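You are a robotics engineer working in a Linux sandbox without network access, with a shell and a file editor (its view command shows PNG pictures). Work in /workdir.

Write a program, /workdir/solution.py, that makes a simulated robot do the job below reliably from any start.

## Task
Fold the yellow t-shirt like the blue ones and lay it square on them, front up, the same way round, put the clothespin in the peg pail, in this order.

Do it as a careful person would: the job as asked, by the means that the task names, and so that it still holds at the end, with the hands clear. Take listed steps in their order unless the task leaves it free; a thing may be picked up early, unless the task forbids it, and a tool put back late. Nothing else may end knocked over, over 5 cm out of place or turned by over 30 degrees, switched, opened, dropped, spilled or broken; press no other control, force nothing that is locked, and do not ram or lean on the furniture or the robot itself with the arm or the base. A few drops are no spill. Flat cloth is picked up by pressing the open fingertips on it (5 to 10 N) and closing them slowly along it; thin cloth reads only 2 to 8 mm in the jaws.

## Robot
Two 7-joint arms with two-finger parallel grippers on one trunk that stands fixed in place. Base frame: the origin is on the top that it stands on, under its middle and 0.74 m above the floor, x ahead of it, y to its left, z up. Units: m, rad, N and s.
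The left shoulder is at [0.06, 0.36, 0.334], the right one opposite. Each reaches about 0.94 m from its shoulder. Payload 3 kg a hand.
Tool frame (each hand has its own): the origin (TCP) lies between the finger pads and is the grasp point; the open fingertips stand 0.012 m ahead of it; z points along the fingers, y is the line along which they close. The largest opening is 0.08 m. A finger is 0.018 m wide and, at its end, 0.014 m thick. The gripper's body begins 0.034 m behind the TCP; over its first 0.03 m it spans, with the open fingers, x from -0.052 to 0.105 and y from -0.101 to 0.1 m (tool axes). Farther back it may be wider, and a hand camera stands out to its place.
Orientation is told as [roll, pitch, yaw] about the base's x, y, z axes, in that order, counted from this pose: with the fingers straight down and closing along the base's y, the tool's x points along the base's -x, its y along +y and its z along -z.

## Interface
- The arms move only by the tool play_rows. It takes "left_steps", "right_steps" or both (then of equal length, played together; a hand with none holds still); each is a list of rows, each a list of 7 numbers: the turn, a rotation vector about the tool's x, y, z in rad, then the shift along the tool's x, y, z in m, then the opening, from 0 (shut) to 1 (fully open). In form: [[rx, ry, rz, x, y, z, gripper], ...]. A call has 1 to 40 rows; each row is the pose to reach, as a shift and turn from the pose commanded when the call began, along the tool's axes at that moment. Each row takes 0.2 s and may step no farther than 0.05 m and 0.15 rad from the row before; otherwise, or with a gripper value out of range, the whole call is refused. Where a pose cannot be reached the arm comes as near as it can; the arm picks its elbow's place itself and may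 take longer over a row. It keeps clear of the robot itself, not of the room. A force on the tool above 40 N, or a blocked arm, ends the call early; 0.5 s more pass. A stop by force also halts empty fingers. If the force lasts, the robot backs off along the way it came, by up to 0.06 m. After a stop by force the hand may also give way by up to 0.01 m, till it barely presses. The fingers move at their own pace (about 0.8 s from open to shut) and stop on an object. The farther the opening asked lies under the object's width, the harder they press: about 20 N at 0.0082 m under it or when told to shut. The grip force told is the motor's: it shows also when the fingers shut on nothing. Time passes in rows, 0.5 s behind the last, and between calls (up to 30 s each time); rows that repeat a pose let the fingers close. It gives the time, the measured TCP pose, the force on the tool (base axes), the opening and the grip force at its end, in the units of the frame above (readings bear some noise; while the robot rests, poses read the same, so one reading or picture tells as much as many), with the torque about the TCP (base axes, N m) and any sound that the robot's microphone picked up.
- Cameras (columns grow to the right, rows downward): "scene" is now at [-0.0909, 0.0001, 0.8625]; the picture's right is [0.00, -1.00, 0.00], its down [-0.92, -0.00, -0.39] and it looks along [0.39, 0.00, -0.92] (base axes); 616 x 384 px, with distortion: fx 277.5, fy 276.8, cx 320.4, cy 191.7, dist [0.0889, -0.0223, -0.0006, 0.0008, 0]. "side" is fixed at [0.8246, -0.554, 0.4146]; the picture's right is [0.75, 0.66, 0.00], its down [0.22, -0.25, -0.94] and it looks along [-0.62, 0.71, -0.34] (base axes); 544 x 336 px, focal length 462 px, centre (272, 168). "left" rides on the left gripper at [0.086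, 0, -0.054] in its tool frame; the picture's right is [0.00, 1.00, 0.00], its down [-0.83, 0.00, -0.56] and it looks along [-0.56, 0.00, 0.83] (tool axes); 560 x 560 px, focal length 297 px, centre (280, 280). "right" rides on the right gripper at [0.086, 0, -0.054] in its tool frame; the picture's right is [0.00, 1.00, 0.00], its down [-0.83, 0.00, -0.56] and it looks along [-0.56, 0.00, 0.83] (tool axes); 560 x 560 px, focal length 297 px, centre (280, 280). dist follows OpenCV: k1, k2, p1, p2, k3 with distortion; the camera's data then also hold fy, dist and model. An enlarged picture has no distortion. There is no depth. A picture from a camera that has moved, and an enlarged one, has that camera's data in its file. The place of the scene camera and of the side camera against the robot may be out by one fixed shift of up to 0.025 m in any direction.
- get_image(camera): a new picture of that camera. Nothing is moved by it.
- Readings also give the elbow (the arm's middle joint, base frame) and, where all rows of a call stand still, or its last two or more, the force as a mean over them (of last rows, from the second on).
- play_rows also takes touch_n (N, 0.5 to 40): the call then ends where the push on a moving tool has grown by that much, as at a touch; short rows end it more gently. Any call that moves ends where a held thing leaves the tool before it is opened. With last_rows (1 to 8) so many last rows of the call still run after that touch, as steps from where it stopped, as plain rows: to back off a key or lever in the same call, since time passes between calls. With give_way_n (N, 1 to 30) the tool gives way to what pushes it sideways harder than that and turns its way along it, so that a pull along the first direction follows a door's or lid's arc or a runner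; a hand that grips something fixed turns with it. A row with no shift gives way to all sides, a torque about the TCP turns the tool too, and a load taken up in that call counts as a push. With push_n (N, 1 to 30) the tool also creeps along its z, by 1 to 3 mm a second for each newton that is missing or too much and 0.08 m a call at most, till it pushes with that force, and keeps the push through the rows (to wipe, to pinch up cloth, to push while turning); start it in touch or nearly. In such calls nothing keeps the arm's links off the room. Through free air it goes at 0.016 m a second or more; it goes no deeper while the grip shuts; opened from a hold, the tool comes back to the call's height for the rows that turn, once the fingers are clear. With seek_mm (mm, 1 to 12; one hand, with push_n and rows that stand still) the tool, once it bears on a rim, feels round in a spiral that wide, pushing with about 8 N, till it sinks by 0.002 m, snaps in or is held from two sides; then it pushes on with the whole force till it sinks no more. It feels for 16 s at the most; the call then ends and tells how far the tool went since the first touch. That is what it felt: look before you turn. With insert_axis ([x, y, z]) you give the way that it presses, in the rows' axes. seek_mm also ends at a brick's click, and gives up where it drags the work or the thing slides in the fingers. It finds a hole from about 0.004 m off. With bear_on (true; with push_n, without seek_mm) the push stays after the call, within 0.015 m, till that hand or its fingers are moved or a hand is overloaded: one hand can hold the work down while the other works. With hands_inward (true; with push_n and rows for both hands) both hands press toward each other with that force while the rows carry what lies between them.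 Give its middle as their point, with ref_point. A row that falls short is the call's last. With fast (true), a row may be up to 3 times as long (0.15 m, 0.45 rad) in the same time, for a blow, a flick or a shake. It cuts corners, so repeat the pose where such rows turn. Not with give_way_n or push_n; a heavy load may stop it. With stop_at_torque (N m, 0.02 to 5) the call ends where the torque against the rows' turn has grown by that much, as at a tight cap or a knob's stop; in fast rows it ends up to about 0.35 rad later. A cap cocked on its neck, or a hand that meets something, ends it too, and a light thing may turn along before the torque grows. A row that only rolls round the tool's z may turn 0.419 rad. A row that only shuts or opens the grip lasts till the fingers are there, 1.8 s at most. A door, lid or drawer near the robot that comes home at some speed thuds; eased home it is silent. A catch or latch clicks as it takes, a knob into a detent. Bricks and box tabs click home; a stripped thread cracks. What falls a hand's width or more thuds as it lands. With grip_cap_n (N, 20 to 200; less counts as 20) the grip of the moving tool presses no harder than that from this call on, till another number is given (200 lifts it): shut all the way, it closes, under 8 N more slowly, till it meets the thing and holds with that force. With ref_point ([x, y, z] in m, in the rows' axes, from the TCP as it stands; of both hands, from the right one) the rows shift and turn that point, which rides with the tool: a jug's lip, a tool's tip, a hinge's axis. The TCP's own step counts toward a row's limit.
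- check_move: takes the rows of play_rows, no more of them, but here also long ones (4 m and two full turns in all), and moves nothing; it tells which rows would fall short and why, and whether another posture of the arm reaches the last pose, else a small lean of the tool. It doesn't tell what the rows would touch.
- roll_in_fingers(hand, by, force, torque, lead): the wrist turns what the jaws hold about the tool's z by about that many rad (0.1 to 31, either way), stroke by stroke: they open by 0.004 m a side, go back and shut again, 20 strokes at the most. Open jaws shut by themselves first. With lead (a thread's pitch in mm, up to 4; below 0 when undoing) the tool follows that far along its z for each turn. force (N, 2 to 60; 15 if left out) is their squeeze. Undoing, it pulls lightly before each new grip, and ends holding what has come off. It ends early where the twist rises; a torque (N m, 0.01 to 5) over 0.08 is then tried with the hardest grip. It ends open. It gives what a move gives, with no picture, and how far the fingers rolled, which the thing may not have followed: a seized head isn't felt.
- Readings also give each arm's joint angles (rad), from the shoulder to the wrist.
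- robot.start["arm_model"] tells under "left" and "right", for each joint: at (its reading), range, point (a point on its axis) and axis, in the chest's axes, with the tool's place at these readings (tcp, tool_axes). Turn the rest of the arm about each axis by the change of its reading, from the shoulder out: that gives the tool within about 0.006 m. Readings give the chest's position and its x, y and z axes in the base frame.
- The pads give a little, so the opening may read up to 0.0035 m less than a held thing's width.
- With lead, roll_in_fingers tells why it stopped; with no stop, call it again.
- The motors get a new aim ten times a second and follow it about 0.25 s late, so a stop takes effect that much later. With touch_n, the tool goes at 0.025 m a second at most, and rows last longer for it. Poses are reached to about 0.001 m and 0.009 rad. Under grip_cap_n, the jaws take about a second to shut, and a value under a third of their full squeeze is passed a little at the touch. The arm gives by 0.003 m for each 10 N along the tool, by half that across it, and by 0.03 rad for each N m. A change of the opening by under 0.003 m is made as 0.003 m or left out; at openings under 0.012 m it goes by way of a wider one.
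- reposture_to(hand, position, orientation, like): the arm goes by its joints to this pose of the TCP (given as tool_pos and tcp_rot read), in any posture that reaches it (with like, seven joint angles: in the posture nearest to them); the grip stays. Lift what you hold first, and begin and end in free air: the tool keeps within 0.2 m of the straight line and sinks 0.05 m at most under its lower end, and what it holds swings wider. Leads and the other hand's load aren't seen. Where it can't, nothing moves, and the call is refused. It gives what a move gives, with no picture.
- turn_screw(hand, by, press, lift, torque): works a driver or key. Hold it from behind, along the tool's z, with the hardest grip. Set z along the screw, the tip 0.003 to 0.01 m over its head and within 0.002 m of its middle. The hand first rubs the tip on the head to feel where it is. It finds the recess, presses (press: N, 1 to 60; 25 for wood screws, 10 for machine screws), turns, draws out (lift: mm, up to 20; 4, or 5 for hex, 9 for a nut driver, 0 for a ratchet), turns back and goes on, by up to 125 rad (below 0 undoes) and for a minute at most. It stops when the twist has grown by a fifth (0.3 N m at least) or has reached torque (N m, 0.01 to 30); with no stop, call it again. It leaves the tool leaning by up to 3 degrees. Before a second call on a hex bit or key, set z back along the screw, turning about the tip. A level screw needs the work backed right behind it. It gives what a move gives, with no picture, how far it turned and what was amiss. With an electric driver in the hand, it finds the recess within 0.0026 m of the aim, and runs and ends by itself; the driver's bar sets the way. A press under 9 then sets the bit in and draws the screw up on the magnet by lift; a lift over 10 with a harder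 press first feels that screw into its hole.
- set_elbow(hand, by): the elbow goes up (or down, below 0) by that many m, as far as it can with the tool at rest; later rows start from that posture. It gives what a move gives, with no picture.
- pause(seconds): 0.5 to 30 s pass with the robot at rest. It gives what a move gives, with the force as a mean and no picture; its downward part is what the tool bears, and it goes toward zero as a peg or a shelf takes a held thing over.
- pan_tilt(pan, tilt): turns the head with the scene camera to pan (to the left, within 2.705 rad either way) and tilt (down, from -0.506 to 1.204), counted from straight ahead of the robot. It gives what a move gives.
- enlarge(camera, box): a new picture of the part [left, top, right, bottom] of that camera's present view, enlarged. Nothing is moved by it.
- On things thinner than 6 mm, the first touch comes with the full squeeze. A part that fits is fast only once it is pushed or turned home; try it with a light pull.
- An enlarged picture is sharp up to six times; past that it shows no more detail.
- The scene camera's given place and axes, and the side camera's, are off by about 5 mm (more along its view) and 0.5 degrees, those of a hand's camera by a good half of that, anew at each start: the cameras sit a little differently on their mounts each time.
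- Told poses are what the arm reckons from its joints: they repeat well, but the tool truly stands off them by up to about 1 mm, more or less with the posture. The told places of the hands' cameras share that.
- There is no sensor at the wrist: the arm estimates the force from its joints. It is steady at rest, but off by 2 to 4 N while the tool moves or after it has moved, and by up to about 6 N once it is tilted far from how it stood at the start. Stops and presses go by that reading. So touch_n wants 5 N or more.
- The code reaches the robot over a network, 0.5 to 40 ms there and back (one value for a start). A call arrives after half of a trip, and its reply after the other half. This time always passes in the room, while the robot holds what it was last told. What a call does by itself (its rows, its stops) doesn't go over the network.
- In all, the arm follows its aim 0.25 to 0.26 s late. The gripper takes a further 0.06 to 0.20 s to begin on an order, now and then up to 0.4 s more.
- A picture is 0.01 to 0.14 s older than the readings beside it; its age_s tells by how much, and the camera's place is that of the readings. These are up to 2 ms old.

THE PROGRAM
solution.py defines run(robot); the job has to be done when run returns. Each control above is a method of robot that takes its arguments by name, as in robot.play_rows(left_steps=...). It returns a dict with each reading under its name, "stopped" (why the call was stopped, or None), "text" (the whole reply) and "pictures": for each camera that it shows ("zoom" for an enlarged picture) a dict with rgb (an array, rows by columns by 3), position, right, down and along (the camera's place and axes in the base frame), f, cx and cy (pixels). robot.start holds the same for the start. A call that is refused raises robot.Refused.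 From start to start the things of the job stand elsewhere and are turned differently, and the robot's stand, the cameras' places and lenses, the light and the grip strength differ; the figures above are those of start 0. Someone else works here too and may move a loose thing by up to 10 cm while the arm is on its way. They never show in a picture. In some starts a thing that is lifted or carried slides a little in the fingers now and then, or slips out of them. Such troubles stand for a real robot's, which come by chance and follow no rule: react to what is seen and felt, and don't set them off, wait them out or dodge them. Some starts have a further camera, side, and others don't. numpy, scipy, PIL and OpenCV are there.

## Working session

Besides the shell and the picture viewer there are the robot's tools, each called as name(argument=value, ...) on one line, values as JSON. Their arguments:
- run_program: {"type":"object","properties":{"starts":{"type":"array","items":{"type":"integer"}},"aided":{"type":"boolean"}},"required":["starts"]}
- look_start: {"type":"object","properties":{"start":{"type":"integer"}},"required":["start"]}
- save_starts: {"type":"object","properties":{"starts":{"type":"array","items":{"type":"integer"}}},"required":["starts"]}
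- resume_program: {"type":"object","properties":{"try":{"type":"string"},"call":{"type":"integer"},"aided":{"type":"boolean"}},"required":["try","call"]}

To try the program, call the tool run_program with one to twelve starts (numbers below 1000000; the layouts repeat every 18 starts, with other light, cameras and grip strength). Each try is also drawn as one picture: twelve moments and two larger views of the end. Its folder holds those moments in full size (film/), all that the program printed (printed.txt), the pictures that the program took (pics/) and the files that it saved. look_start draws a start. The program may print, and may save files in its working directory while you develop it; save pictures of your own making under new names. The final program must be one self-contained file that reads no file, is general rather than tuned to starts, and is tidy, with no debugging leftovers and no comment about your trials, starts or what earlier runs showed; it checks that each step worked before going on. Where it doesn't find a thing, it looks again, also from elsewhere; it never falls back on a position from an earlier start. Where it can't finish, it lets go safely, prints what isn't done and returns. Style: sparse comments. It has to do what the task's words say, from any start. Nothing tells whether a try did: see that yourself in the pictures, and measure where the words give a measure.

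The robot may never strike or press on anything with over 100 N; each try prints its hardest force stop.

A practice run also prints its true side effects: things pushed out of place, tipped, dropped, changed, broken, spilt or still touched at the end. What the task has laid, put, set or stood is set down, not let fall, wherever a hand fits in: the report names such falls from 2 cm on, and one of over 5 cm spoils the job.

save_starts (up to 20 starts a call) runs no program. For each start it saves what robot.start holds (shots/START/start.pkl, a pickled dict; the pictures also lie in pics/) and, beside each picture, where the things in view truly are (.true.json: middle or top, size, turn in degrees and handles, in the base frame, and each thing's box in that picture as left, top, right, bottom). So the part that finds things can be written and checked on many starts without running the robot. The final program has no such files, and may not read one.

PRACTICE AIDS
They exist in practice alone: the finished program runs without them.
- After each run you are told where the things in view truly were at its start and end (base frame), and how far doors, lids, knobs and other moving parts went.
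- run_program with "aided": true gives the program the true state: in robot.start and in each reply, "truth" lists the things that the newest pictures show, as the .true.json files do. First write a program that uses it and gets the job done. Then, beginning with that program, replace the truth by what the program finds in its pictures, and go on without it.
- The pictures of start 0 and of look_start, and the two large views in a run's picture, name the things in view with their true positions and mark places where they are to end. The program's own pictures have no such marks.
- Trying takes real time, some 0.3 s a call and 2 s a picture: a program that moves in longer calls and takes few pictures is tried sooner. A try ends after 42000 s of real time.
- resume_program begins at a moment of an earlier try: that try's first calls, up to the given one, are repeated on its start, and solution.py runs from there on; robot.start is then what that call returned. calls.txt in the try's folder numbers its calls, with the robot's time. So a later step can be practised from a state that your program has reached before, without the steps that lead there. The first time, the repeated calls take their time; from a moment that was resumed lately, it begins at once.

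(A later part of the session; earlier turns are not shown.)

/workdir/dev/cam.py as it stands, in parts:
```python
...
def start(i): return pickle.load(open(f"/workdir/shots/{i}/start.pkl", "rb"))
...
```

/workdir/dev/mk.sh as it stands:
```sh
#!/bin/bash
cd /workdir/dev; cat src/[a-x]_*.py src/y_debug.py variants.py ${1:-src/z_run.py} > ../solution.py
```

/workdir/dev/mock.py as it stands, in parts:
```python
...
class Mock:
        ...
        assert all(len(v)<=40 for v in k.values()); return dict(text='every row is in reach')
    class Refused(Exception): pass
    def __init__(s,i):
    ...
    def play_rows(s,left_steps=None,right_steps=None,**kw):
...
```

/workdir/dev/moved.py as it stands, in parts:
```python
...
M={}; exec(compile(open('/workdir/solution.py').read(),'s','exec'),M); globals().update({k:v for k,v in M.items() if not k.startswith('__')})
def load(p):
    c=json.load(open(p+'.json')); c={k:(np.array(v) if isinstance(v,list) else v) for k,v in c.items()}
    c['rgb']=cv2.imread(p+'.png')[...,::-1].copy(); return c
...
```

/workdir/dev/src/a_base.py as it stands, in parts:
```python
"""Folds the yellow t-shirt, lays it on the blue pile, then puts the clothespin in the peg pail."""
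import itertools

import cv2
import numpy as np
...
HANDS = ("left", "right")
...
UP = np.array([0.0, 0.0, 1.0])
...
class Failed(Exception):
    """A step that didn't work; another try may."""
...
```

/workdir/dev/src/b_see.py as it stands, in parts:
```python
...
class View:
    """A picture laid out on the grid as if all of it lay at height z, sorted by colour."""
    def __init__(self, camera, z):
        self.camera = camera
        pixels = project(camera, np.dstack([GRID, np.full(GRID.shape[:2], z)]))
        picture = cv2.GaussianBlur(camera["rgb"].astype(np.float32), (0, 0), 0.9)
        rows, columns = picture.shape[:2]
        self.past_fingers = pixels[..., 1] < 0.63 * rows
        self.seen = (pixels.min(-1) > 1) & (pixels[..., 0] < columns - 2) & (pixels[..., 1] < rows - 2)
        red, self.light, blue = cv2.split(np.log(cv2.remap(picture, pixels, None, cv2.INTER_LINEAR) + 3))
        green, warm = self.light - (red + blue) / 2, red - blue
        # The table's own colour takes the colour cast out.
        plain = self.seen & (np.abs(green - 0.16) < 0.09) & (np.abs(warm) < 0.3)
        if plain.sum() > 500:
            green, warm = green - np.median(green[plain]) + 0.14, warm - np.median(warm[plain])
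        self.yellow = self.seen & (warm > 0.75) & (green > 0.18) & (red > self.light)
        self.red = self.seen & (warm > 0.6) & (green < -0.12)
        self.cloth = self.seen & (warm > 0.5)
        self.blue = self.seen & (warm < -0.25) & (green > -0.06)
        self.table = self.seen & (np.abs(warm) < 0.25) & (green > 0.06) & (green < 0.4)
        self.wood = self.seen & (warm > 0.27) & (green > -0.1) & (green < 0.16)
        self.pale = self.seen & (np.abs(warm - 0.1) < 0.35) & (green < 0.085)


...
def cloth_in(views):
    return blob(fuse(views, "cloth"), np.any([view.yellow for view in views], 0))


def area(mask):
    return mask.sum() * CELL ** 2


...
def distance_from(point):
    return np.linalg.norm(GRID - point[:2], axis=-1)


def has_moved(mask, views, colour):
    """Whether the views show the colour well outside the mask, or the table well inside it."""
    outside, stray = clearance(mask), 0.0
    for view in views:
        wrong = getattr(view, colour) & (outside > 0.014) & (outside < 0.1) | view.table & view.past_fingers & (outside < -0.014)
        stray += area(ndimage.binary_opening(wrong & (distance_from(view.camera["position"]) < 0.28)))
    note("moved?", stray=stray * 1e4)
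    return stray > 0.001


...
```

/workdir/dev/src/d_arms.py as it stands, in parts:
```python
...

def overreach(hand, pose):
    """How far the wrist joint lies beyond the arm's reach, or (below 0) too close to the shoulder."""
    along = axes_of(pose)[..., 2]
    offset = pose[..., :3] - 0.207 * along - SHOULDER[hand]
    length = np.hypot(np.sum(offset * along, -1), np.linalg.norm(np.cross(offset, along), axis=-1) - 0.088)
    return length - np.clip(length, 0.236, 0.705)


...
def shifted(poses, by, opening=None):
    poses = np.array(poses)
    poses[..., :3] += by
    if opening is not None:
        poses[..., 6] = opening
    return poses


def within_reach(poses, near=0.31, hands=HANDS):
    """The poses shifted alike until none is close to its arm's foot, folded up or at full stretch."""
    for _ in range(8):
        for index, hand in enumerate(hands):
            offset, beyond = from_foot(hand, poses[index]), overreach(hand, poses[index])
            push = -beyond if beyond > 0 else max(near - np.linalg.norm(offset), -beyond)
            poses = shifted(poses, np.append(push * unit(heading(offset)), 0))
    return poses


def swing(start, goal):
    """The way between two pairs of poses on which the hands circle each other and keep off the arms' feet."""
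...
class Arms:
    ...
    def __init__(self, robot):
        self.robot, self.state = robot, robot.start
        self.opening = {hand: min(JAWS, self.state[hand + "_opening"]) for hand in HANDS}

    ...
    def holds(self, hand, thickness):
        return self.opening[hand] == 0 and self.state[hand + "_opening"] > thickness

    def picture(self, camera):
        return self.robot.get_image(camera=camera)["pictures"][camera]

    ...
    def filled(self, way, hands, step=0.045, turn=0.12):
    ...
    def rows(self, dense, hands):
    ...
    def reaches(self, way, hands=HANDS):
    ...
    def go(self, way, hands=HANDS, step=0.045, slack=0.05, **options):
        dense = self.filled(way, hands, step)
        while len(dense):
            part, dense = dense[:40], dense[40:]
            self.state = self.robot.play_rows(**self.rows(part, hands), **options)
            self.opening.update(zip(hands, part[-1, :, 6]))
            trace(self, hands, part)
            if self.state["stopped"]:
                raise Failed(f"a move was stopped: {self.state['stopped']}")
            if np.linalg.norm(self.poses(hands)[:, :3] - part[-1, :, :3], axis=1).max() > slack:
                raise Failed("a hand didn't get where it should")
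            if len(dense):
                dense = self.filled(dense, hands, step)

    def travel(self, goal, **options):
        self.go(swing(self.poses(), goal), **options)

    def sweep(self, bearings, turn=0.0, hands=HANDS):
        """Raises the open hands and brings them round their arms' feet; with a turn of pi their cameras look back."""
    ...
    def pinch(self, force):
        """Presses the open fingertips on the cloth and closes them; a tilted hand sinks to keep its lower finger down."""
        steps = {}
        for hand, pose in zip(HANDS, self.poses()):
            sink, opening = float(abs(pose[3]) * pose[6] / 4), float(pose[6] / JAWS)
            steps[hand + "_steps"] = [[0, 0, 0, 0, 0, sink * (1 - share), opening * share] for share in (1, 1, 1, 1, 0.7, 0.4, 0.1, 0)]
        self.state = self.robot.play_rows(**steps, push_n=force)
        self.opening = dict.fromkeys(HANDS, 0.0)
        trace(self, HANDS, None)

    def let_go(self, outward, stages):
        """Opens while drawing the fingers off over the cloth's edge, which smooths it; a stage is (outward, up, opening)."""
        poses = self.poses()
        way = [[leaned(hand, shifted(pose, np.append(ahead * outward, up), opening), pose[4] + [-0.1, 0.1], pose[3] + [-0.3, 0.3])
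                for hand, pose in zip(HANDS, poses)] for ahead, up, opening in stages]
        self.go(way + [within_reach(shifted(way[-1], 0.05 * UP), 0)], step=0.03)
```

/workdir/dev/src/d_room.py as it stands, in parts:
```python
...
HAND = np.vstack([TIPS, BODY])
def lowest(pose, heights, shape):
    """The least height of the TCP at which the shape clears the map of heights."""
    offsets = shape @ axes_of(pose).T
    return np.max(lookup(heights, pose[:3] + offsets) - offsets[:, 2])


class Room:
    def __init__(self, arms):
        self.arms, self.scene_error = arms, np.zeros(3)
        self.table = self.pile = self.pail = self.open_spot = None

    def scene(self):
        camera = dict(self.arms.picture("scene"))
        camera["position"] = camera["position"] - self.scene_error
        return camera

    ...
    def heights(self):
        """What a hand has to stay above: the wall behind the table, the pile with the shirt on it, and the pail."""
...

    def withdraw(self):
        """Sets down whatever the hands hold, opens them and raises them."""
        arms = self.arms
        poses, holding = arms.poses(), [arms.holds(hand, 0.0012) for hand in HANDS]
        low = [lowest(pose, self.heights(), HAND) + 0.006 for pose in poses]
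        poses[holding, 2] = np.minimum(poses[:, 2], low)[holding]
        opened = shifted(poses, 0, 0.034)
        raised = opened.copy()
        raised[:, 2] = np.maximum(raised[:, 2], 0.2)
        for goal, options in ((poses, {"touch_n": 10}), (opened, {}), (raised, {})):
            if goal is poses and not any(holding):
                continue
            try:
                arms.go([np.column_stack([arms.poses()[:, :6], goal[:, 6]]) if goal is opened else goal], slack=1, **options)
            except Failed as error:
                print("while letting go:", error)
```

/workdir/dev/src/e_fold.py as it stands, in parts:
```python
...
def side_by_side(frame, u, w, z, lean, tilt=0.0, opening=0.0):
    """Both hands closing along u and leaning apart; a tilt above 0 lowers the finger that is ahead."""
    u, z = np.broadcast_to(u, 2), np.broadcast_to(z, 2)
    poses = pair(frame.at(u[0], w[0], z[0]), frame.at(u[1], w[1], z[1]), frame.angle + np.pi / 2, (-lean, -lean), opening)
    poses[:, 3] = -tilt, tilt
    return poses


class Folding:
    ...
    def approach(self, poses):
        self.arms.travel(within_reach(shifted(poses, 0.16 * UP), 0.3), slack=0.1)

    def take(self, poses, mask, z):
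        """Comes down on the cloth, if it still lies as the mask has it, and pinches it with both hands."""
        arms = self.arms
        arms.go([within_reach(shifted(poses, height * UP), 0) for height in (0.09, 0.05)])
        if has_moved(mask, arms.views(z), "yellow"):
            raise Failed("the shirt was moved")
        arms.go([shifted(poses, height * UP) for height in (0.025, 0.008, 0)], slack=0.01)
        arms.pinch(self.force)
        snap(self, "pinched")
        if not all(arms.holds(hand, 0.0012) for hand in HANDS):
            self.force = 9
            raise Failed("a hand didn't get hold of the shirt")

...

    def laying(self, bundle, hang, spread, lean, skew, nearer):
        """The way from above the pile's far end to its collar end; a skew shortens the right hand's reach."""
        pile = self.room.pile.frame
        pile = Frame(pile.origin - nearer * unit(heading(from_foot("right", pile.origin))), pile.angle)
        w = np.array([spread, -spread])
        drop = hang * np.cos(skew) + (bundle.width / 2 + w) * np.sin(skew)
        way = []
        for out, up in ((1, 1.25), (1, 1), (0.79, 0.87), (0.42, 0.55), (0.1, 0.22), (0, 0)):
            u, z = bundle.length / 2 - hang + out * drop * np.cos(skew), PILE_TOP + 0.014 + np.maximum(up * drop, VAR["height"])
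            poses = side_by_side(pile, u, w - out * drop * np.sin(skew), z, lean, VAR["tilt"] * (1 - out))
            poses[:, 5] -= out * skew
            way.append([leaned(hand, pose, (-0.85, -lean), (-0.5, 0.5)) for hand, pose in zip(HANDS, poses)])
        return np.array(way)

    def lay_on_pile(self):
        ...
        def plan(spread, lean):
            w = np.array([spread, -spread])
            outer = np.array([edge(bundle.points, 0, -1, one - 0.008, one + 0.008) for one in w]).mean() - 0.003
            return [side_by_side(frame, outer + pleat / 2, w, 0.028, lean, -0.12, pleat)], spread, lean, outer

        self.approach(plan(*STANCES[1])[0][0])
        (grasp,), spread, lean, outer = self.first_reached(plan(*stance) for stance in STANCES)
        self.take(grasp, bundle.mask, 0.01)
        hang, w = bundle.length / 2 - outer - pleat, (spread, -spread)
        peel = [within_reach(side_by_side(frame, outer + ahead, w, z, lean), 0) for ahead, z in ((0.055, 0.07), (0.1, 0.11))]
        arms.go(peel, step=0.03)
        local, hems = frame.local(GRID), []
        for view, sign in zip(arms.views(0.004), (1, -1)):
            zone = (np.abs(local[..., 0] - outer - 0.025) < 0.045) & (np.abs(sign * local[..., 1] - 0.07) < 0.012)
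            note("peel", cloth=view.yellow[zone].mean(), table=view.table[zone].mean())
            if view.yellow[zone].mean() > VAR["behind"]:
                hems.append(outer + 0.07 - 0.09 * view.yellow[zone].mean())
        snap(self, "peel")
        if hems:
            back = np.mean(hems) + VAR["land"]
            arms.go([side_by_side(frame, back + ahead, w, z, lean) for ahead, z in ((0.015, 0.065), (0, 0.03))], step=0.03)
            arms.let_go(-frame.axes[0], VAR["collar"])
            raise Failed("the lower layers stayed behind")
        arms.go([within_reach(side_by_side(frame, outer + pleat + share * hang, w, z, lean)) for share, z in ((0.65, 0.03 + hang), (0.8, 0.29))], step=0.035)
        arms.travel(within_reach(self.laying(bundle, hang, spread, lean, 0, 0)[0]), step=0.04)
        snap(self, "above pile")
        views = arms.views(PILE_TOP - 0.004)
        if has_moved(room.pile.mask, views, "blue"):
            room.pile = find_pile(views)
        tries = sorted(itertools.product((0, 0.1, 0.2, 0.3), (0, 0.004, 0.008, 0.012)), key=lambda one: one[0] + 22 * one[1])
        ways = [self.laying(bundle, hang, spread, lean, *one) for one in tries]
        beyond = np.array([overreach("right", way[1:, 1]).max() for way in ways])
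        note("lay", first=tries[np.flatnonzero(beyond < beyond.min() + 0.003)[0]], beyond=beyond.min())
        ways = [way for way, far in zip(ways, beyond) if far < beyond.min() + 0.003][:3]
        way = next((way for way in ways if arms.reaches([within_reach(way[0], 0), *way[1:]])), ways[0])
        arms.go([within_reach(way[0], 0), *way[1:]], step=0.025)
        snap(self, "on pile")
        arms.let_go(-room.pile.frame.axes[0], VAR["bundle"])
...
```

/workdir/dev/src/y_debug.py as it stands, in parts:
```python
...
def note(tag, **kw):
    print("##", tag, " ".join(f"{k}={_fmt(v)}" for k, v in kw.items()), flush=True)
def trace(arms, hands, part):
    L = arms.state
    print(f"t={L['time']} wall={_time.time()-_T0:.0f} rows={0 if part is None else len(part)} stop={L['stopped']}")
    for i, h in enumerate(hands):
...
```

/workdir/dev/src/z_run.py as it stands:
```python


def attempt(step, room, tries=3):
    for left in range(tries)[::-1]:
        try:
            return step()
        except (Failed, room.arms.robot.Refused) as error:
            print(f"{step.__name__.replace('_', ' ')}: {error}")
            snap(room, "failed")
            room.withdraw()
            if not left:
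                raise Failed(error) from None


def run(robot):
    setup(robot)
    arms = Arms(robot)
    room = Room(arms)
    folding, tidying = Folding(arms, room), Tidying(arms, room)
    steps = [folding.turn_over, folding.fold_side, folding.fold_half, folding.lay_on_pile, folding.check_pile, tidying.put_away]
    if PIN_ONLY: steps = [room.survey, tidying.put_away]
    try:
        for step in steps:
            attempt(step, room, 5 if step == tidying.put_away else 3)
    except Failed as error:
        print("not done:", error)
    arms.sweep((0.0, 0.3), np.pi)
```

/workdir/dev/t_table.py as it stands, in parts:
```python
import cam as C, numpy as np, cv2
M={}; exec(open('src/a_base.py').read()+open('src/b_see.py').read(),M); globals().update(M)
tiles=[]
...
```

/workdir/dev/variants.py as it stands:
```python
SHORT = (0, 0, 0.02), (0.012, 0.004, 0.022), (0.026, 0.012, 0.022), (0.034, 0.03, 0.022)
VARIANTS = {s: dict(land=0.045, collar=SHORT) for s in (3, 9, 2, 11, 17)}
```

View /workdir/pics/sheet.png

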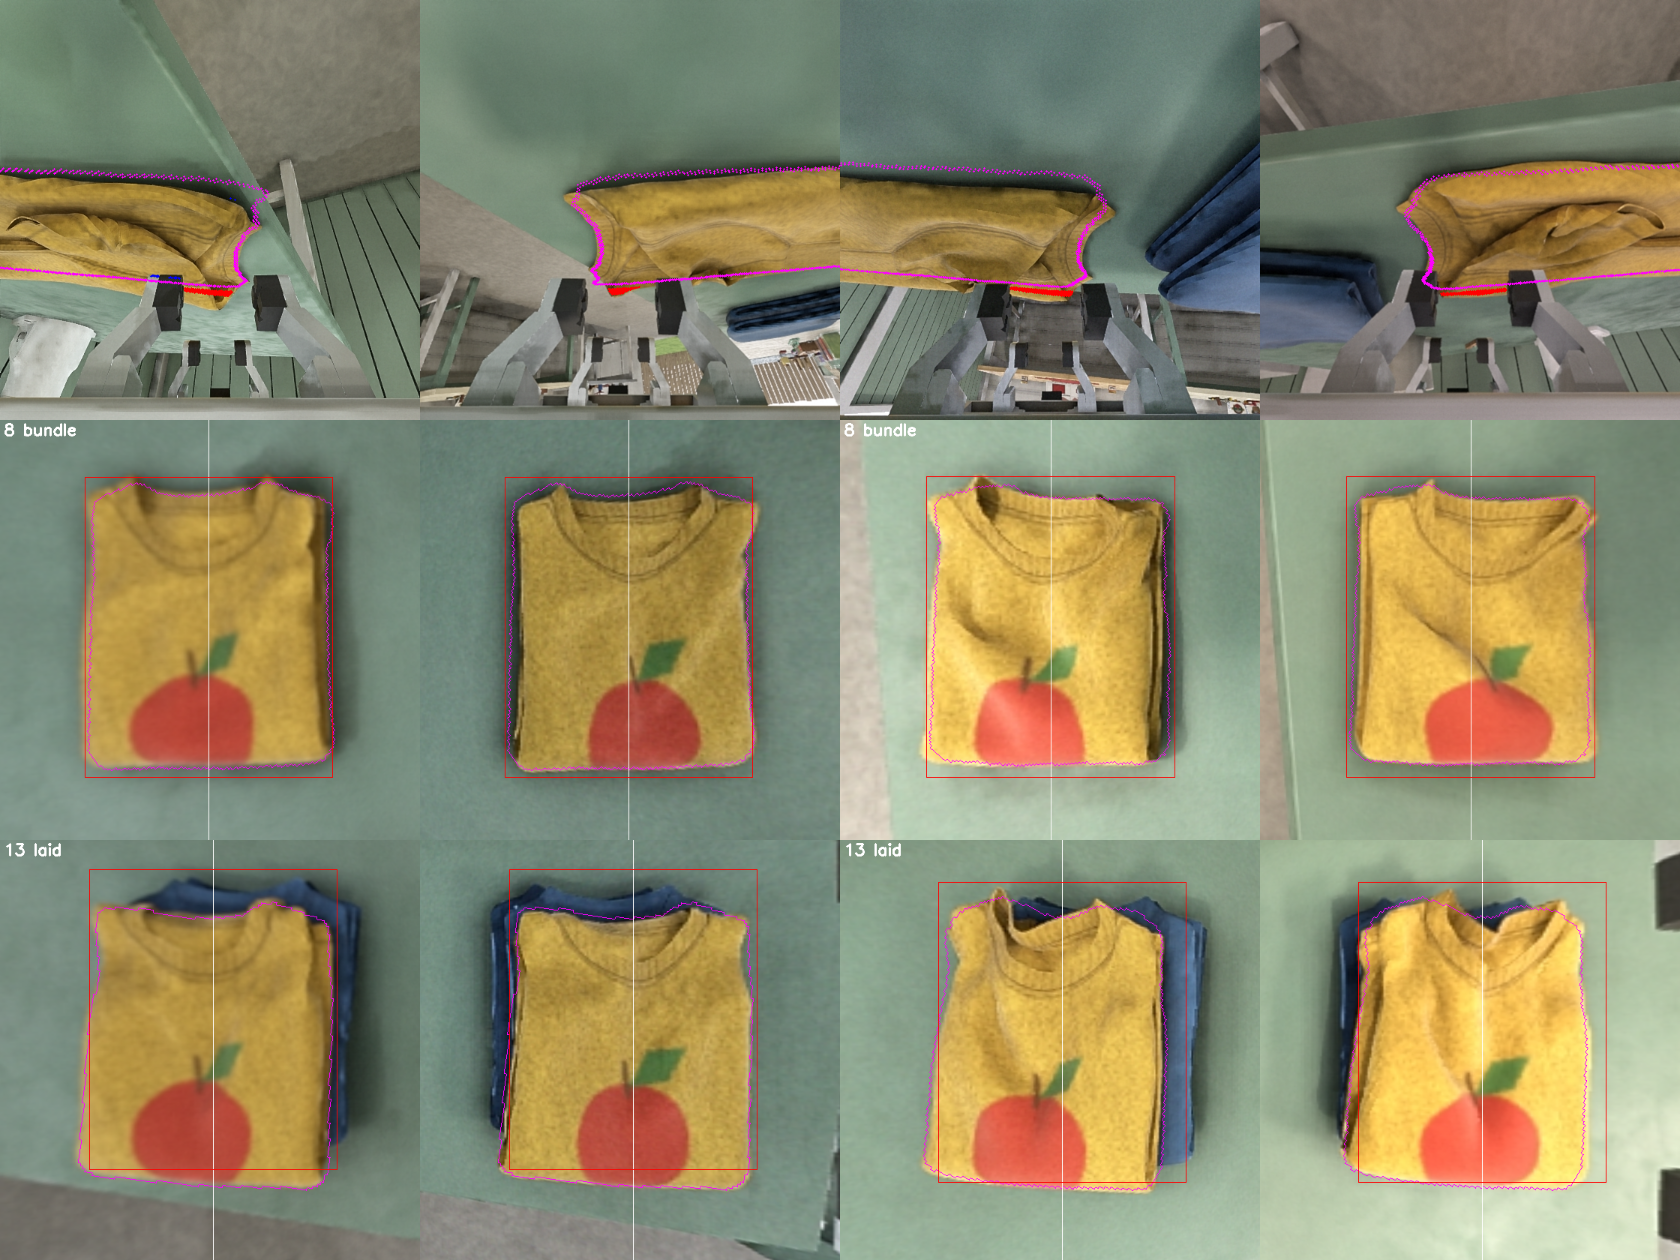

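```bash
cd /workdir/dev; python - <<'E'
p='src/b_see.py'; s=open(p).read()
s=s.replace('''| view.table & view.past_fingers & (outside < -0.014)
        stray += area(ndimage.binary_opening(wrong & (distance_from(view.camera["position"]) < 0.28)))''','''| view.table & (outside < -0.014)
        stray += area(ndimage.binary_opening(wrong & view.past_fingers & (distance_from(view.camera["position"]) < 0.25)))''')
s=s.replace("pixels[..., 1] < 0.63 * rows","pixels[..., 1] < 0.61 * rows")
open(p,'w').write(s)
E
./mk.sh; cat > movedtest.py <<'E'
from moved import *
import glob,re,sys
S=[0]; M['note']=lambda *a,**k:S.__setitem__(0,k.get('stray'))
for run in sorted(sum([glob.glob(f'../runs/{r}_*') for r in sys.argv[1:]],[])):
    P=[p[:-4] for p in sorted(glob.glob(run+'/pics/*.png')) if '000_' not in p and ('left' in p or 'right' in p)]
    cams=[load(p) for p in P]; out=[]; done=set()
    for f in sorted(glob.glob(run+'/cams_*.pkl')):
        tag=f.split('_')[-1][:-4]
        if tag in done or tag=='laid': continue
        done.add(tag); z=dict(strip=.005,bundle=.01).get(tag,.003); cs=pickle.load(open(f,'rb'))
        k=next(i for i,c in enumerate(cams) if c['rgb'].shape==cs[1]['rgb'].shape and (c['rgb']==cs[1]['rgb']).all())
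        if k+2>=len(cams): continue
        mask=cloth_in([View(c,z) for c in cs]); V=[View(c,z) for c in cams[k+1:k+3]]
        has_moved(mask,V,'yellow'); a=S[0]; b=[]
        for sh in ((15,0),(-15,0),(0,15),(0,-15)): has_moved(np.roll(mask,sh,(0,1)),V,'yellow'); b.append(S[0])
        out.append('%s %.1f (%.0f)'%(tag,a,min(b)))
    print(run[8:],' '.join(out))
E
python movedtest.py 019 020; cd ../runs; grep -B6 -A1 TEXT 020_start9/log.txt | cut -c1-600 | head -12; grep -h "stop=stopped" 019*/log.txt 020*/log.txt | cut -c1-330
```

```text
019_start0 shirt 0.0 (6) turned 0.0 (20)
019_start10 shirt 0.0 (25) turned 0.0 (21) strip 0.0 (16)
019_start11 shirt 0.0 (13) turned 0.0 (14) strip 0.0 (25)
019_start16 shirt 0.0 (10) turned 0.0 (19) strip 0.0 (20) bundle 0.0 (23)
019_start2 shirt 0.0 (24) turned 0.0 (13) strip 0.0 (27)
019_start3 shirt 0.0 (7) turned 0.0 (20) strip 0.0 (14)
019_start4 shirt 0.0 (6) turned 0.0 (20)
019_start7 shirt 0.0 (20) turned 0.0 (18) strip 0.0 (20) bundle 1.1 (25)
019_start8 shirt 0.0 (4) turned 0.0 (18)
019_start9 shirt 0.0 (5)
020_start0 shirt 0.0 (6) turned 0.0 (20) strip 0.0 (14)
020_start10 shirt 0.0 (26) turned 0.0 (20) strip 0.0 (22) bundle 0.3 (27)
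020_start11 shirt 0.0 (13) turned 0.0 (13) strip 0.0 (24)
020_start13 shirt 0.0 (26) turned 0.0 (20) strip 0.0 (12)
020_start2 shirt 0.0 (22) turned 0.0 (15) strip 0.0 (22)
020_start3 shirt 0.0 (7) turned 0.0 (21) strip 0.0 (15)
020_start4 shirt 0.0 (5) turned 0.0 (22) strip 0.0 (21) bundle 0.0 (13)
020_start7 shirt 0.0 (19) turned 0.0 (19) strip 0.0 (24)
020_start8 shirt 0.0 (4) turned 0.0 (17) strip 0.0 (15)
020_start9 shirt 0.0 (5) turned 0.0 (18) strip 0.0 (22)
    l [0.569, -0.044, 0.015, 0.005, 0.003, -3.129]  F [-1.0, 4.0, 8.0] op 0.0038 q [0.52, 0.8, 0.15, 1.77, -0.19, 0.58, -2.34] e [0.3, 0.21, 0.5]
    r [0.175, -0.05, 0.015, 0.0, 0.143, 0.017]  F [-0.0, -3.0, 9.0] op 0.0032 q [0.7, 0.33, 0.4, 2.84, -0.03, 0.06, 1.1] e [0.17, -0.22, 0.61]
-- snap 2 pinched
t=20.2 wall=367 rows=11 stop=stopped in row 1 (right hand): the force on the tool passed its limit at 40 N (the readings are from after the stop); the commanded pose is now the measured one
    l [0.569, -0.045, 0.016, 0.004, 0.0, -3.129]  err 0.365/0.00 F [-1.0, 2.0, -1.0] op 0.0038 q [0.52, 0.8, 0.15, 1.77, -0.19, 0.59, -2.34] e [0.3, 0.21, 0.5]
    r [0.175, -0.05, 0.016, -0.004, 0.145, 0.017]  err 0.364/0.00 F [0.0, 0.0, 1.0] op 0.0032 q [0.7, 0.33, 0.4, 2.84, -0.03, 0.07, 1.1] e [0.17, -0.22, 0.61]
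    TEXT time: 20.2 | left_tool_pos: [0.5692, -0.0446, 0.016] | left_tcp_rot: [0.004, 0.0, -3.129] | left_contact_force: [-1.1, 2.2, -0.6] | left_wrist_torque: [-0.26, 0.07, -0.08] | left_opening: 0.0038 | left_grasp_force: 21.8 | left_joint angles: [0.524, 0.796, 0.152, 1.772, -0.192, 0.586, -2.339] | left_elbow: [0.2989, 0.2082, 0.4969] | right_tool_pos: [0.1752, -0.05, 0.0164] | right_tcp_rot: [-0.004, 0.145, 0.017] | right_contact_force: [0.1, 0.2, 0.9] | right_wrist_torque: [-0.08, -0.16, 0.03] | right_opening: 0.0032 | right_
turn over: a move was stopped: stopped in row 1 (right hand): the force on the tool passed its limit at 40 N (the readings are from after the stop); the commanded pose is now the measured one
t=19.7 wall=297 rows=0 stop=stopped in row 8 (right hand): the force on the tool passed its limit at 40 N (the readings are from after the stop); the commanded pose is now the measured one
t=51.7 wall=1743 rows=0 stop=stopped in row 8 (left hand): the force on the tool passed its limit at 40 N (the readings are from after the stop); the commanded pose is now the measured one
t=18.6 wall=323 rows=0 stop=stopped in row 7 (left hand): the held thing left the tool; the commanded pose is now the measured one
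t=20.2 wall=367 rows=11 stop=stopped in row 1 (right hand): the force on the tool passed its limit at 40 N (the readings are from after the stop); the commanded pose is now the measured one
```

```bash
cd /workdir/runs; awk '/snap 7/,/snap 9/' 020_start8/log.txt | cut -c1-520 | head -20; grep -n "82.8 s" -B3 -A2 020_start8/calls.txt; ls 020_start8/*.png
```

```text
-- snap 7 half over
t=81.1 wall=2316 rows=6 stop=None
    l [0.296, 0.115, 0.108, -0.002, -0.279, -2.171]  err 0.001/0.00 F [1.0, -0.0, 2.0] op 0.0198 q [-1.11, 0.44, 1.56, 2.91, -0.54, 0.32, -1.19] e [0.19, 0.44, 0.62]
    r [0.218, 0.001, 0.107, -0.002, -0.281, 0.969]  err 0.000/0.00 F [0.0, 1.0, -3.0] op 0.02 q [0.8, 0.26, 0.61, 2.5, 2.11, -0.3, -1.76] e [0.13, -0.22, 0.62]
t=82.8 wall=2321 rows=12 stop=None
    l [0.381, 0.228, 0.19, 0.002, -0.188, -2.135]  err 0.323/0.19 F [2.0, -1.0, 3.0] op 0.0258 q [-1.77, 0.72, 1.94, 2.8, -0.68, 0.83, -1.33] e [0.1, 0.56, 0.59]
    r [0.264, 0.048, 0.173, -0.002, -0.215, 0.998]  err 0.253/0.21 F [0.0, 2.0, -1.0] op 0.026 q [0.81, 0.32, 0.39, 2.08, 2.85, -0.57, -2.74] e [0.16, -0.21, 0.61]
    TEXT time: 82.8 | left_tool_pos: [0.3813, 0.2275, 0.1895] | left_tcp_rot: [0.002, -0.188, -2.135] | left_contact_force: [2.4, -0.9, 3.0] | left_wrist_torque: [0.21, 0.28, 0.12] | left_opening: 0.0258 | left_grasp_force: 0.0 | left_joint angles: [-1.772, 0.717, 1.944, 2.803, -0.675, 0.827, -1.328] | left_elbow: [0.098, 0.557, 0.592] | right_tool_pos: [0.2644, 0.0481, 0.1726] | right_tcp_rot: [-0.002, -0.215, 0.998] | right_contact_force: [0.3, 1.5, -0.6] | right_wrist_torque: [-0.29, 0.04, 0.02] | right_opening:
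lay on pile: a hand didn't get where it should
-- snap 8 failed
t=83.8 wall=2326 rows=1 stop=None
    l [0.381, 0.227, 0.189, 0.0, -0.187, -2.135]  err 0.000/0.00 F [3.0, -1.0, 3.0] op 0.0338 q [-1.77, 0.72, 1.94, 2.8, -0.68, 0.83, -1.33] e [0.1, 0.56, 0.59]
    r [0.264, 0.048, 0.172, -0.002, -0.215, 0.998]  err 0.000/0.00 F [0.0, 2.0, -1.0] op 0.034 q [0.81, 0.32, 0.39, 2.08, 2.85, -0.57, -2.74] e [0.16, -0.21, 0.61]
t=84.5 wall=2328 rows=1 stop=None
    l [0.381, 0.227, 0.2, 0.0, -0.187, -2.135]  err 0.001/0.00 F [2.0, -2.0, 1.0] op 0.0338 q [-1.79, 0.74, 1.98, 2.8, -0.67, 0.87, -1.32] e [0.09, 0.56, 0.59]
    r [0.264, 0.047, 0.179, 0.004, -0.223, 0.998]  err 0.021/0.01 F [0.0, 2.0, -2.0] op 0.034 q [0.79, 0.3, 0.4, 2.09, 2.86, -0.57, -2.75] e [0.15, -0.22, 0.61]
    TEXT time: 84.5 | left_tool_pos: [0.381, 0.2272, 0.1996] | left_tcp_rot: [0.0, -0.187, -2.135] | left_contact_force: [2.5, -2.0, 1.2] | left_wrist_torque: [0.37, 0.27, 0.15] | left_opening: 0.0338 | left_grasp_force: 0.0 | left_joint angles: [-1.789, 0.745, 1.979, 2.798, -0.667, 0.866, -1.321] | left_elbow: [0.0931, 0.5619, 0.589] | right_tool_pos: [0.2642, 0.0471, 0.1791] | right_tcp_rot: [0.004, -0.223, 0.998] | right_contact_force: [0.1, 2.5, -1.9] | right_wrist_torque: [-0.47, 0.2, 0.13] | right_opening: 0.
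t=85.3 wall=2330 rows=8 stop=None
    l [0.402, 0.256, 0.218, 0.005, -0.168, -2.126]  err 0.278/0.17 F [1.0, 0.0, -0.0] op 0.0338 q [-1.86, 0.77, 2.0, 2.74, -0.66, 0.94, -1.38] e [0.08, 0.57, 0.59]
    r [0.265, 0.048, 0.18, 0.004, -0.223, 0.998]  err 0.247/0.22 F [2.0, 2.0, -1.0] op 0.034 q [0.79, 0.3, 0.4, 2.09, 2.86, -0.58, -2.75] e [0.15, -0.22, 0.61]
49-49 78.5 s get_image
50-50 78.6 s get_image
51-51 81.1 s play_rows
52:52 82.8 s play_rows
53:53 82.8 s get_image
54:54 82.8 s get_image
55:55 82.8 s get_image
56-56 83.8 s play_rows
57-57 84.5 s play_rows
020_start8/film.png
020_start8/show_01_shirt.png
020_start8/show_03_turned.png
020_start8/show_05_strip.png
020_start8/snap_02_pinched.png
020_start8/snap_04_pinched.png
020_start8/snap_06_pinched.png
020_start8/snap_07_half_over.png
020_start8/snap_08_failed.png
020_start8/snap_09_failed.png
020_start8/snap_10_failed.png
```

```bash
cd /workdir/dev; python - <<'E'
import cam as C, numpy as np
m=C.start(0)['arm_model']
for h in ('left','right'):
    a=m[h]; print(h, type(a), a.keys() if isinstance(a,dict) else len(a))
    J=a['joints'] if isinstance(a,dict) and 'joints' in a else a
    for j in J: print('  ',j)
    break
E
cat > joints.py <<'E'
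import re,sys,ast
for run in sys.argv[1:]:
    print(run); rows=[]; cur=None
    for l in open(f'/workdir/runs/{run}/log.txt'):
        if l.startswith('t='): cur=[l.split()[0]]; rows.append(cur)
        elif re.match(r'    [lr] ',l):
            q=ast.literal_eval(l.split(' q ')[1].split(' e ')[0]); p=ast.literal_eval(l[6:l.index(']')+1])
            cur.append('%s %5.2f %5.2f %4.2f |'%(l[4],*p[:3])+' '.join('%4.1f'%x for x in q))
        elif l.startswith('-- '): cur.append(l.split()[3])
    for r in rows: print('  '.join(r))
E
python joints.py 020_start4 | head -33; python joints.py 020_start8 | sed -n 15,22p
```

```text
left <class 'dict'> dict_keys(['at', 'range', 'point', 'axis', 'slides', 'tcp', 'tool_axes'])
   at
   range
   point
   axis
   slides
   tcp
   tool_axes
020_start4
t=3.3  l  0.54  0.36 0.38 |-0.3 -0.2  0.3  2.2  0.1  1.2 -0.1  r  0.52 -0.22 0.38 | 0.4 -0.2 -0.1  2.2 -0.0  1.2  0.0
t=7.0  l  0.40  0.10 0.35 | 0.2 -0.4  0.4  2.4  0.2  1.1 -1.1  r  0.40 -0.22 0.35 | 0.6 -0.6 -0.2  2.6 -0.1  1.1 -1.1  shirt
t=13.8  l  0.61  0.04 0.18 | 0.2  0.5  0.4  1.9 -0.2  0.8 -2.5  r  0.22  0.04 0.18 | 0.6 -0.1  0.6  2.6  0.3  0.7  0.9
t=14.9  l  0.61  0.04 0.07 | 0.2  0.7  0.3  1.9 -0.3  0.7 -2.4  r  0.22  0.04 0.07 | 0.6  0.3  0.5  2.6  0.0  0.4  1.1
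t=16.2  l  0.60  0.04 0.02 | 0.3  0.8  0.3  1.8 -0.4  0.6 -2.4  r  0.22  0.04 0.02 | 0.7  0.4  0.4  2.6 -0.1  0.2  1.2
t=23.7  l  0.61  0.03 0.01 | 0.3  0.8  0.3  1.8 -0.4  0.6 -2.4  r  0.22  0.04 0.02 | 0.7  0.4  0.4  2.6 -0.1  0.2  1.2  pinched
t=26.4  l  0.61  0.01 0.38 | 0.2  0.3  0.5  1.6 -0.1  1.3 -2.5  r  0.22  0.01 0.38 | 0.6 -0.5  0.5  2.4  0.4  1.3  0.9
t=32.1  l  0.15 -0.12 0.37 | 0.3 -0.4  1.0  2.2  0.4  1.2  0.3  r  0.42 -0.40 0.37 | 0.7 -0.8 -0.6  2.6 -0.6  1.3 -2.0
t=34.4  l  0.18 -0.07 0.24 | 0.2 -0.4  1.1  2.5  0.5  0.9  0.4  r  0.50 -0.29 0.24 | 1.0 -0.3 -0.8  2.6 -0.5  0.7 -2.0
t=37.4  l  0.31  0.13 0.02 | 0.1  0.3  0.4  2.7 -1.1  0.1  0.9  r  0.63 -0.10 0.02 | 0.9  0.8 -0.4  1.9  0.4  0.5 -2.3
t=44.0  l  0.33  0.15 0.09 |-0.5 -0.0  1.1  2.9  0.1  0.2 -0.0  r  0.65 -0.07 0.09 | 1.0  0.7 -0.5  1.9  0.3  0.6 -2.2
t=46.4  l  0.27 -0.01 0.35 | 0.0 -0.7  0.9  2.4  0.5  1.2  0.0  r  0.53 -0.19 0.35 | 1.1 -0.2 -0.7  2.2 -0.1  1.1 -2.1  turned
t=48.4  l  0.19 -0.05 0.18 |-0.1 -0.4  1.4  2.6  0.7  0.7  0.2  r  0.39 -0.30 0.18 | 0.8 -0.5 -0.8  2.9 -0.5  0.7 -2.0
t=50.1  l  0.19 -0.05 0.07 |-0.8 -0.5  2.2  2.5  1.0  0.5 -0.0  r  0.39 -0.30 0.07 | 1.1  0.1 -0.8  2.9  0.5  0.2 -2.7
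t=51.9  l  0.19 -0.05 0.02 |-0.9 -0.6  2.4  2.5  1.2  0.5 -0.2  r  0.39 -0.30 0.02 | 0.7  0.3 -0.2  2.8  1.0  0.1 -3.1
t=59.6  l  0.19 -0.05 0.01 |-0.9 -0.6  2.4  2.5  1.2  0.5 -0.2  r  0.39 -0.29 0.01 | 0.6  0.4 -0.2  2.7  1.1  0.1 -3.2  pinched
t=63.4  l  0.24  0.03 0.02 |-1.0 -0.5  2.4  2.6  1.3  0.4 -0.5  r  0.54 -0.08 0.02 | 1.0  0.7 -0.5  2.1  0.7  0.5 -2.5
t=65.2  l  0.26  0.05 0.09 |-0.6 -0.3  1.8  2.8  0.8  0.4 -0.2  r  0.56 -0.06 0.09 | 1.1  0.6 -0.6  2.1  0.5  0.6 -2.3
t=67.8  l  0.30  0.04 0.35 |-0.1 -0.8  0.9  2.5  0.6  1.3 -0.2  r  0.57 -0.14 0.35 | 1.2  0.0 -0.8  2.0  0.0  1.1 -2.1  strip
t=73.4  l  0.62 -0.10 0.18 | 0.1  0.9  0.8  1.3 -0.3  1.2 -1.4  r  0.54 -0.22 0.18 | 1.1  0.1 -0.9  2.5  0.7  0.6 -1.3
t=75.2  l  0.62 -0.10 0.07 | 0.1  1.1  0.7  1.3 -0.4  1.0 -1.4  r  0.54 -0.22 0.07 | 1.0  0.5 -0.7  2.4  1.2  0.6 -1.7
t=76.5  l  0.62 -0.10 0.02 | 0.1  1.2  0.7  1.2 -0.5  1.0 -1.4  r  0.54 -0.22 0.02 | 0.9  0.6 -0.6  2.3  1.4  0.6 -1.8
t=84.4  l  0.62 -0.10 0.02 | 0.2  1.2  0.7  1.2 -0.5  1.0 -1.4  r  0.54 -0.21 0.02 | 0.9  0.6 -0.6  2.3  1.4  0.6 -1.8  pinched
t=88.6  l  0.33  0.10 0.03 |-0.3  0.5  0.7  2.7 -0.5  0.1 -1.3  r  0.25 -0.02 0.03 | 1.7  0.5 -0.4  2.5  2.1  0.1 -1.7  half
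t=91.3  l  0.30  0.12 0.11 |-1.1  0.4  1.6  2.9 -0.5  0.3 -1.3  r  0.22  0.00 0.11 | 2.1  0.1 -0.7  2.8  0.8 -0.1 -0.4
t=95.3  l  0.46  0.57 0.35 |-2.4  0.8  2.1  2.3 -0.7  1.3 -1.4  r  0.51  0.25 0.35 | 1.3  0.9 -0.8  0.8  0.6  1.6 -1.0
t=99.7  l  0.43  0.15 0.35 |-1.8  0.6  2.4  2.4 -0.4  1.2 -1.3  r  0.25 -0.11 0.35 | 1.6 -0.9 -0.6  2.7 -0.5  1.3  0.4  bundle
t=102.4  l  0.31  0.11 0.19 |-1.7  0.6  2.2  3.0 -0.3  0.4 -1.3  r  0.23 -0.01 0.19 | 1.6 -0.3 -0.6  2.9 -0.9  0.4  0.9
t=103.7  l  0.31  0.11 0.08 |-0.6  0.3  1.2  2.9 -0.0 -0.0 -1.6  r  0.23 -0.00 0.08 | 1.6  0.2 -0.7  2.7 -1.4  0.0  1.4
t=105.2  l  0.31  0.11 0.03 |-0.1  0.4  0.7  2.9  0.1 -0.2 -1.7  r  0.23 -0.00 0.03 | 1.3  0.4 -0.3  2.5 -2.0  0.0  2.1
t=112.7  l  0.31  0.11 0.02 |-0.1  0.5  0.7  2.9  0.1 -0.2 -1.7  r  0.23 -0.00 0.02 | 1.2  0.4 -0.2  2.5 -2.0  0.1  2.1  pinched
t=114.4  l  0.37  0.07 0.11 |-0.5  0.3  1.1  2.7  0.1  0.4 -1.7  r  0.29 -0.05 0.11 | 0.6  0.1  0.1  2.8 -0.9 -0.1  0.7  peel
t=44.8  l  0.19 -0.04 0.07 | 0.4  0.3  0.8  2.6 -0.7  0.4  1.2  r  0.39 -0.29 0.07 | 0.9  0.1 -0.6  2.9  0.4  0.2 -2.6
t=46.6  l  0.19 -0.04 0.02 | 0.6  0.5  0.5  2.5 -0.9  0.3  1.4  r  0.39 -0.29 0.02 | 0.6  0.3 -0.1  2.8  0.9  0.1 -3.0
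t=49.8  l  0.19 -0.04 0.01 | 0.6  0.5  0.5  2.5 -1.0  0.3  1.4  r  0.39 -0.29 0.01 | 0.5  0.3 -0.1  2.8  0.9  0.0 -3.1  pinched
t=53.6  l  0.23  0.02 0.02 | 0.4  0.4  0.5  2.6 -1.0  0.2  1.2  r  0.54 -0.08 0.02 | 1.0  0.7 -0.4  2.1  0.6  0.5 -2.4
t=55.5  l  0.25  0.04 0.09 |-0.1  0.1  1.1  2.8 -0.3  0.3  0.7  r  0.56 -0.06 0.09 | 1.1  0.5 -0.5  2.1  0.4  0.6 -2.3
t=57.9  l  0.30  0.04 0.35 | 0.1 -0.7  0.7  2.5  0.5  1.2 -0.1  r  0.56 -0.14 0.35 | 1.1 -0.0 -0.7  2.0 -0.0  1.1 -2.1  strip
t=63.7  l  0.63 -0.10 0.18 | 0.2  0.9  0.6  1.2 -0.2  1.2 -1.5  r  0.54 -0.22 0.18 | 1.0  0.1 -0.7  2.5  0.7  0.5 -1.3
t=65.0  l  0.62 -0.11 0.07 | 0.2  1.1  0.6  1.2 -0.2  1.0 -1.5  r  0.54 -0.22 0.07 | 0.9  0.4 -0.6  2.4  1.2  0.5 -1.7
```

```bash
cd /workdir/dev; python - <<'E'
def sub(p,a,b,n=1):
    s=open(p).read(); assert s.count(a)>=1,(p,a); open(p,'w').write(s.replace(a,b) if n==0 else s.replace(a,b,n))
sub('src/b_see.py','return stray > 0.001','return stray > 0.00035')
p='src/d_arms.py'
sub(p,'def overreach(hand, pose):','def overreach(hand, pose, least=0.236):')
sub(p,'np.clip(length, 0.236, 0.705)','np.clip(length, least, 0.705)')
sub(p,'def within_reach(poses, near=0.31, hands=HANDS):','def within_reach(poses, near=0.31, hands=HANDS, least=0.236):')
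sub(p,'overreach(hand, poses[index])','overreach(hand, poses[index], least)')
sub(p,'''        dense = self.filled(way, hands, step)
        while len(dense):
            part, dense = dense[:40], dense[40:]
            self.state = self.robot.play_rows(**self.rows(part, hands), **options)
            self.opening.update(zip(hands, part[-1, :, 6]))
            trace(self, hands, part)
            if self.state["stopped"]:
                raise Failed(f"a move was stopped: {self.state['stopped']}")
            if np.linalg.norm(self.poses(hands)[:, :3] - part[-1, :, :3], axis=1).max() > slack:
                raise Failed("a hand didn't get where it should")
            if len(dense):
                dense = self.filled(dense, hands, step)
''','''        dense, snags = self.filled(way, hands, step), 0
        while len(dense):
            self.state = self.robot.play_rows(**self.rows(dense[:40], hands), **options)
            self.opening.update(zip(hands, dense[:40][-1, :, 6]))
            trace(self, hands, dense[:40])
            gaps = np.linalg.norm(dense[:40, :, :3] - self.poses(hands)[:, :3], axis=-1).max(1)
            if self.state["stopped"]:
                # Cloth under the fingertips can snag for an instant.
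                snags += 1
                if snags > 2 or not self.holds_cloth():
                    raise Failed(f"a move was stopped: {self.state['stopped']}")
                dense = dense[np.argmin(gaps):]
            elif gaps[-1] > slack:
                raise Failed("a hand didn't get where it should")
            else:
                dense = dense[40:]
            if len(dense):
                dense = self.filled(dense, hands, step)

    def home(self, hand):
        """Back to the first posture, which also undoes a twisted wrist."""
        start = self.robot.start
        self.state = self.robot.reposture_to(hand=hand, position=start[hand + "_tool_pos"],
                                             orientation=start[hand + "_tcp_rot"], like=start[hand + "_joint angles"])
        trace(self, HANDS, None)
''')
sub(p,'''    def picture(self, camera):''','''    def holds_cloth(self):
        return all(self.holds(hand, 0.0012) and np.linalg.norm(self.state[hand + "_contact_force"]) < 15 for hand in HANDS)

    def picture(self, camera):''')
sub(p,'''        self.opening = dict.fromkeys(HANDS, 0.0)
        trace(self, HANDS, None)
''','''        self.opening = dict.fromkeys(HANDS, 0.0)
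        trace(self, HANDS, None)
        if self.state["stopped"]:
            self.state = self.robot.play_rows(**{name: [[0] * 7] * 2 for name in steps})
            trace(self, HANDS, None)
''')
sub(p,'''        self.go(way + [within_reach(shifted(way[-1], 0.05 * UP), 0)], step=0.03)''','''        self.go(way + [within_reach(shifted(way[-1], up * UP), 0, least=least) for up, least in ((0.02, 0.25), (0.07, 0.29))], step=0.03)''')
p='src/e_fold.py'
sub(p,'within_reach(shifted(poses, 0.16 * UP), 0.3)','within_reach(shifted(poses, 0.16 * UP), 0.3, least=0.29)')
sub(p,'[within_reach(shifted(poses, height * UP), 0) for height in (0.09, 0.05)]','[within_reach(shifted(poses, height * UP), 0, least=least) for height, least in ((0.09, 0.28), (0.05, 0.26))]')
sub(p,'if not all(arms.holds(hand, 0.0012) for hand in HANDS):','if not all(arms.holds(hand, 0.0012) for hand in HANDS):')
sub(p,'hang, w = bundle.length / 2 - outer - pleat, (spread, -spread)','''hang, w = bundle.length / 2 - outer - pleat + 0.015, (spread, -spread)''')
sub(p,'u, z = bundle.length / 2 - hang +','u, z = bundle.length / 2 - hang - 0.004 +')
sub(p,'''        arms.go([within_reach(side_by_side(frame, outer + pleat + share * hang, w, z, lean)) for share, z in ((0.65, 0.03 + hang), (0.8, 0.29))], step=0.035)
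        arms.travel(within_reach(self.laying(bundle, hang, spread, lean, 0, 0)[0]), step=0.04)
''','''        lift = [within_reach(side_by_side(frame, outer + pleat + share * hang, w, z, lean)) for share, z in ((0.6, 0.015 + hang), (0.75, 0.29))]
        carry = swing(lift[-1], within_reach(self.laying(bundle, hang, spread, lean, 0, 0)[0]))
        note("carry", ok=arms.reaches(lift + carry))
        arms.go(lift, step=0.035)
        arms.go(carry, step=0.04)
''')
p='src/d_room.py'
s=open(p).read(); a=s.index('    def withdraw(self):')
s=s[:a]+'''    def withdraw(self):
        """Sets down whatever the hands hold, opens them and takes them back to where they began."""
        arms = self.arms
        poses, holding = arms.poses(), [arms.holds(hand, 0.0012) for hand in HANDS]
        low = [lowest(pose, self.heights(), HAND) + 0.006 for pose in poses]
        poses[holding, 2] = np.minimum(poses[:, 2], low)[holding]
        if any(holding):
            with excused():
                arms.go([poses], touch_n=10)
        with excused():
            arms.go([shifted(arms.poses(), 0, 0.034)] * 2)
        for hand in HANDS:
            with excused():
                pose = arms.pose(hand)
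                arms.go([within_reach([shifted(pose, max(0.22 - pose[2], 0) * UP)], 0, [hand])], [hand])
        for hand in ("left", "right", "left"):
            with excused():
                arms.home(hand)
'''
s=s.replace('''class Room:
    def __init__(self, arms):''','''class Room:
    def __init__(self, arms):''').replace('with excused():','with suppress(*arms.errors):')
open(p,'w').write(s)
sub('src/d_arms.py','self.robot, self.state = robot, robot.start','self.robot, self.state, self.errors = robot, robot.start, (Failed, robot.Refused)')
sub('src/a_base.py','import itertools\n','import itertools\nfrom contextlib import suppress\n')
sub('src/z_run.py','(Failed, room.arms.robot.Refused)','room.arms.errors')
sub('src/z_run.py','    arms.sweep((0.0, 0.3), np.pi)\n','')
sub('src/z_run.py','else 3)','else 4)')
sub('mock.py','    class Refused','''    def reposture_to(s,hand,position,orientation,like):
        s.st=dict(s.st,**{hand+'_tool_pos':position,hand+'_tcp_rot':orientation}); return s.st
    class Refused''')
E
./mk.sh; TAGS="lay" python mock.py 0 8 9 2 7 10 11 2>&1 | cut -c1-200
```

```text
## lay first=(0, 0) beyond=0.000
0 times [29.1, 13.9, 17.5, 22.9, 1.7, 32.8]
## lay first=(0, 0) beyond=0.000
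8 times [29.3, 13.9, 17.5, 22.5, 1.7, 33.2]
## lay first=(0, 0) beyond=0.000
9 times [29.3, 13.9, 17.5, 24.7, 1.7, 33.8]
## lay first=(0, 0) beyond=0.000
2 times [27.9, 13.7, 17.5, 25.5, 1.7, 33.3]
## lay first=(0, 0.004) beyond=0.000
7 times [29.9, 13.7, 17.3, 27.1, 2.1, 32.2]
## lay first=(0, 0.012) beyond=0.019
10 times [28.3, 13.7, 17.3, 27.7, 2.9, 32.0]
     6 ('lay_on_pile', 'right', np.float64(0.738), np.float64(0.931), -33, [0.48, 0.47, 0.09, 0.36, -0.85, 0.53])
## lay first=(0.2, 0.004) beyond=0.000
11 times [30.1, 13.7, 17.3, 27.9, 2.1, 36.1]
```

```bash
cd /workdir/dev; python - <<'E'
def sub(p,a,b,n=1):
    s=open(p).read(); assert s.count(a)>=1,(p,a); open(p,'w').write(s.replace(a,b) if n==0 else s.replace(a,b,n))
p='src/e_fold.py'
sub(p,'def laying(self, bundle, hang, spread, lean, skew, nearer):','def laying(self, bundle, hang, spread, lean, skew=0.0, nearer=0.0, short=0.0):')
sub(p,'a skew shortens the right hand\'s reach."""','the last three spare the right arm some reach."""')
sub(p,'bundle.length / 2 - hang - 0.004 +','bundle.length / 2 - hang + short * (1 - out) +')
sub(p,'self.laying(bundle, hang, spread, lean, 0, 0)','self.laying(bundle, hang, spread, lean)')
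sub(p,'''itertools.product((0, 0.1, 0.2, 0.3), (0, 0.004, 0.008, 0.012)), key=lambda one: one[0] + 22 * one[1])''','''itertools.product((0, 0.1, 0.2, 0.3), (0, 0.004, 0.008, 0.012), (0, 0.008, 0.016)), key=lambda one: one @ np.array([1, 22, 15]))''')
E
./mk.sh; TAGS="lay" python mock.py 7 10 11 13 16 15 2>&1 | cut -c1-200
```

```text
## lay first=(0, 0.008, 0) beyond=0.000
7 times [29.9, 13.7, 17.3, 27.1, 2.1, 32.2]
## lay first=(0, 0.012, 0.016) beyond=0.009
10 times [28.3, 13.7, 17.3, 27.3, 2.9, 32.0]
     4 ('lay_on_pile', 'right', np.float64(0.727), np.float64(0.92), -32, [0.49, 0.46, 0.09, 0.36, -0.85, 0.53])
## lay first=(0.2, 0.004, 0) beyond=0.000
11 times [30.1, 13.7, 17.3, 27.9, 2.1, 36.1]
## lay first=(0, 0, 0) beyond=0.000
13 times [29.9, 13.7, 17.3, 27.3, 2.9, 38.7]
## lay first=(0, 0, 0) beyond=0.000
16 times [29.3, 13.7, 17.3, 27.5, 2.1, 31.8]
## lay first=(0, 0, 0) beyond=0.000
15 times [27.5, 13.7, 17.3, 26.3, 1.7, 31.4]
```

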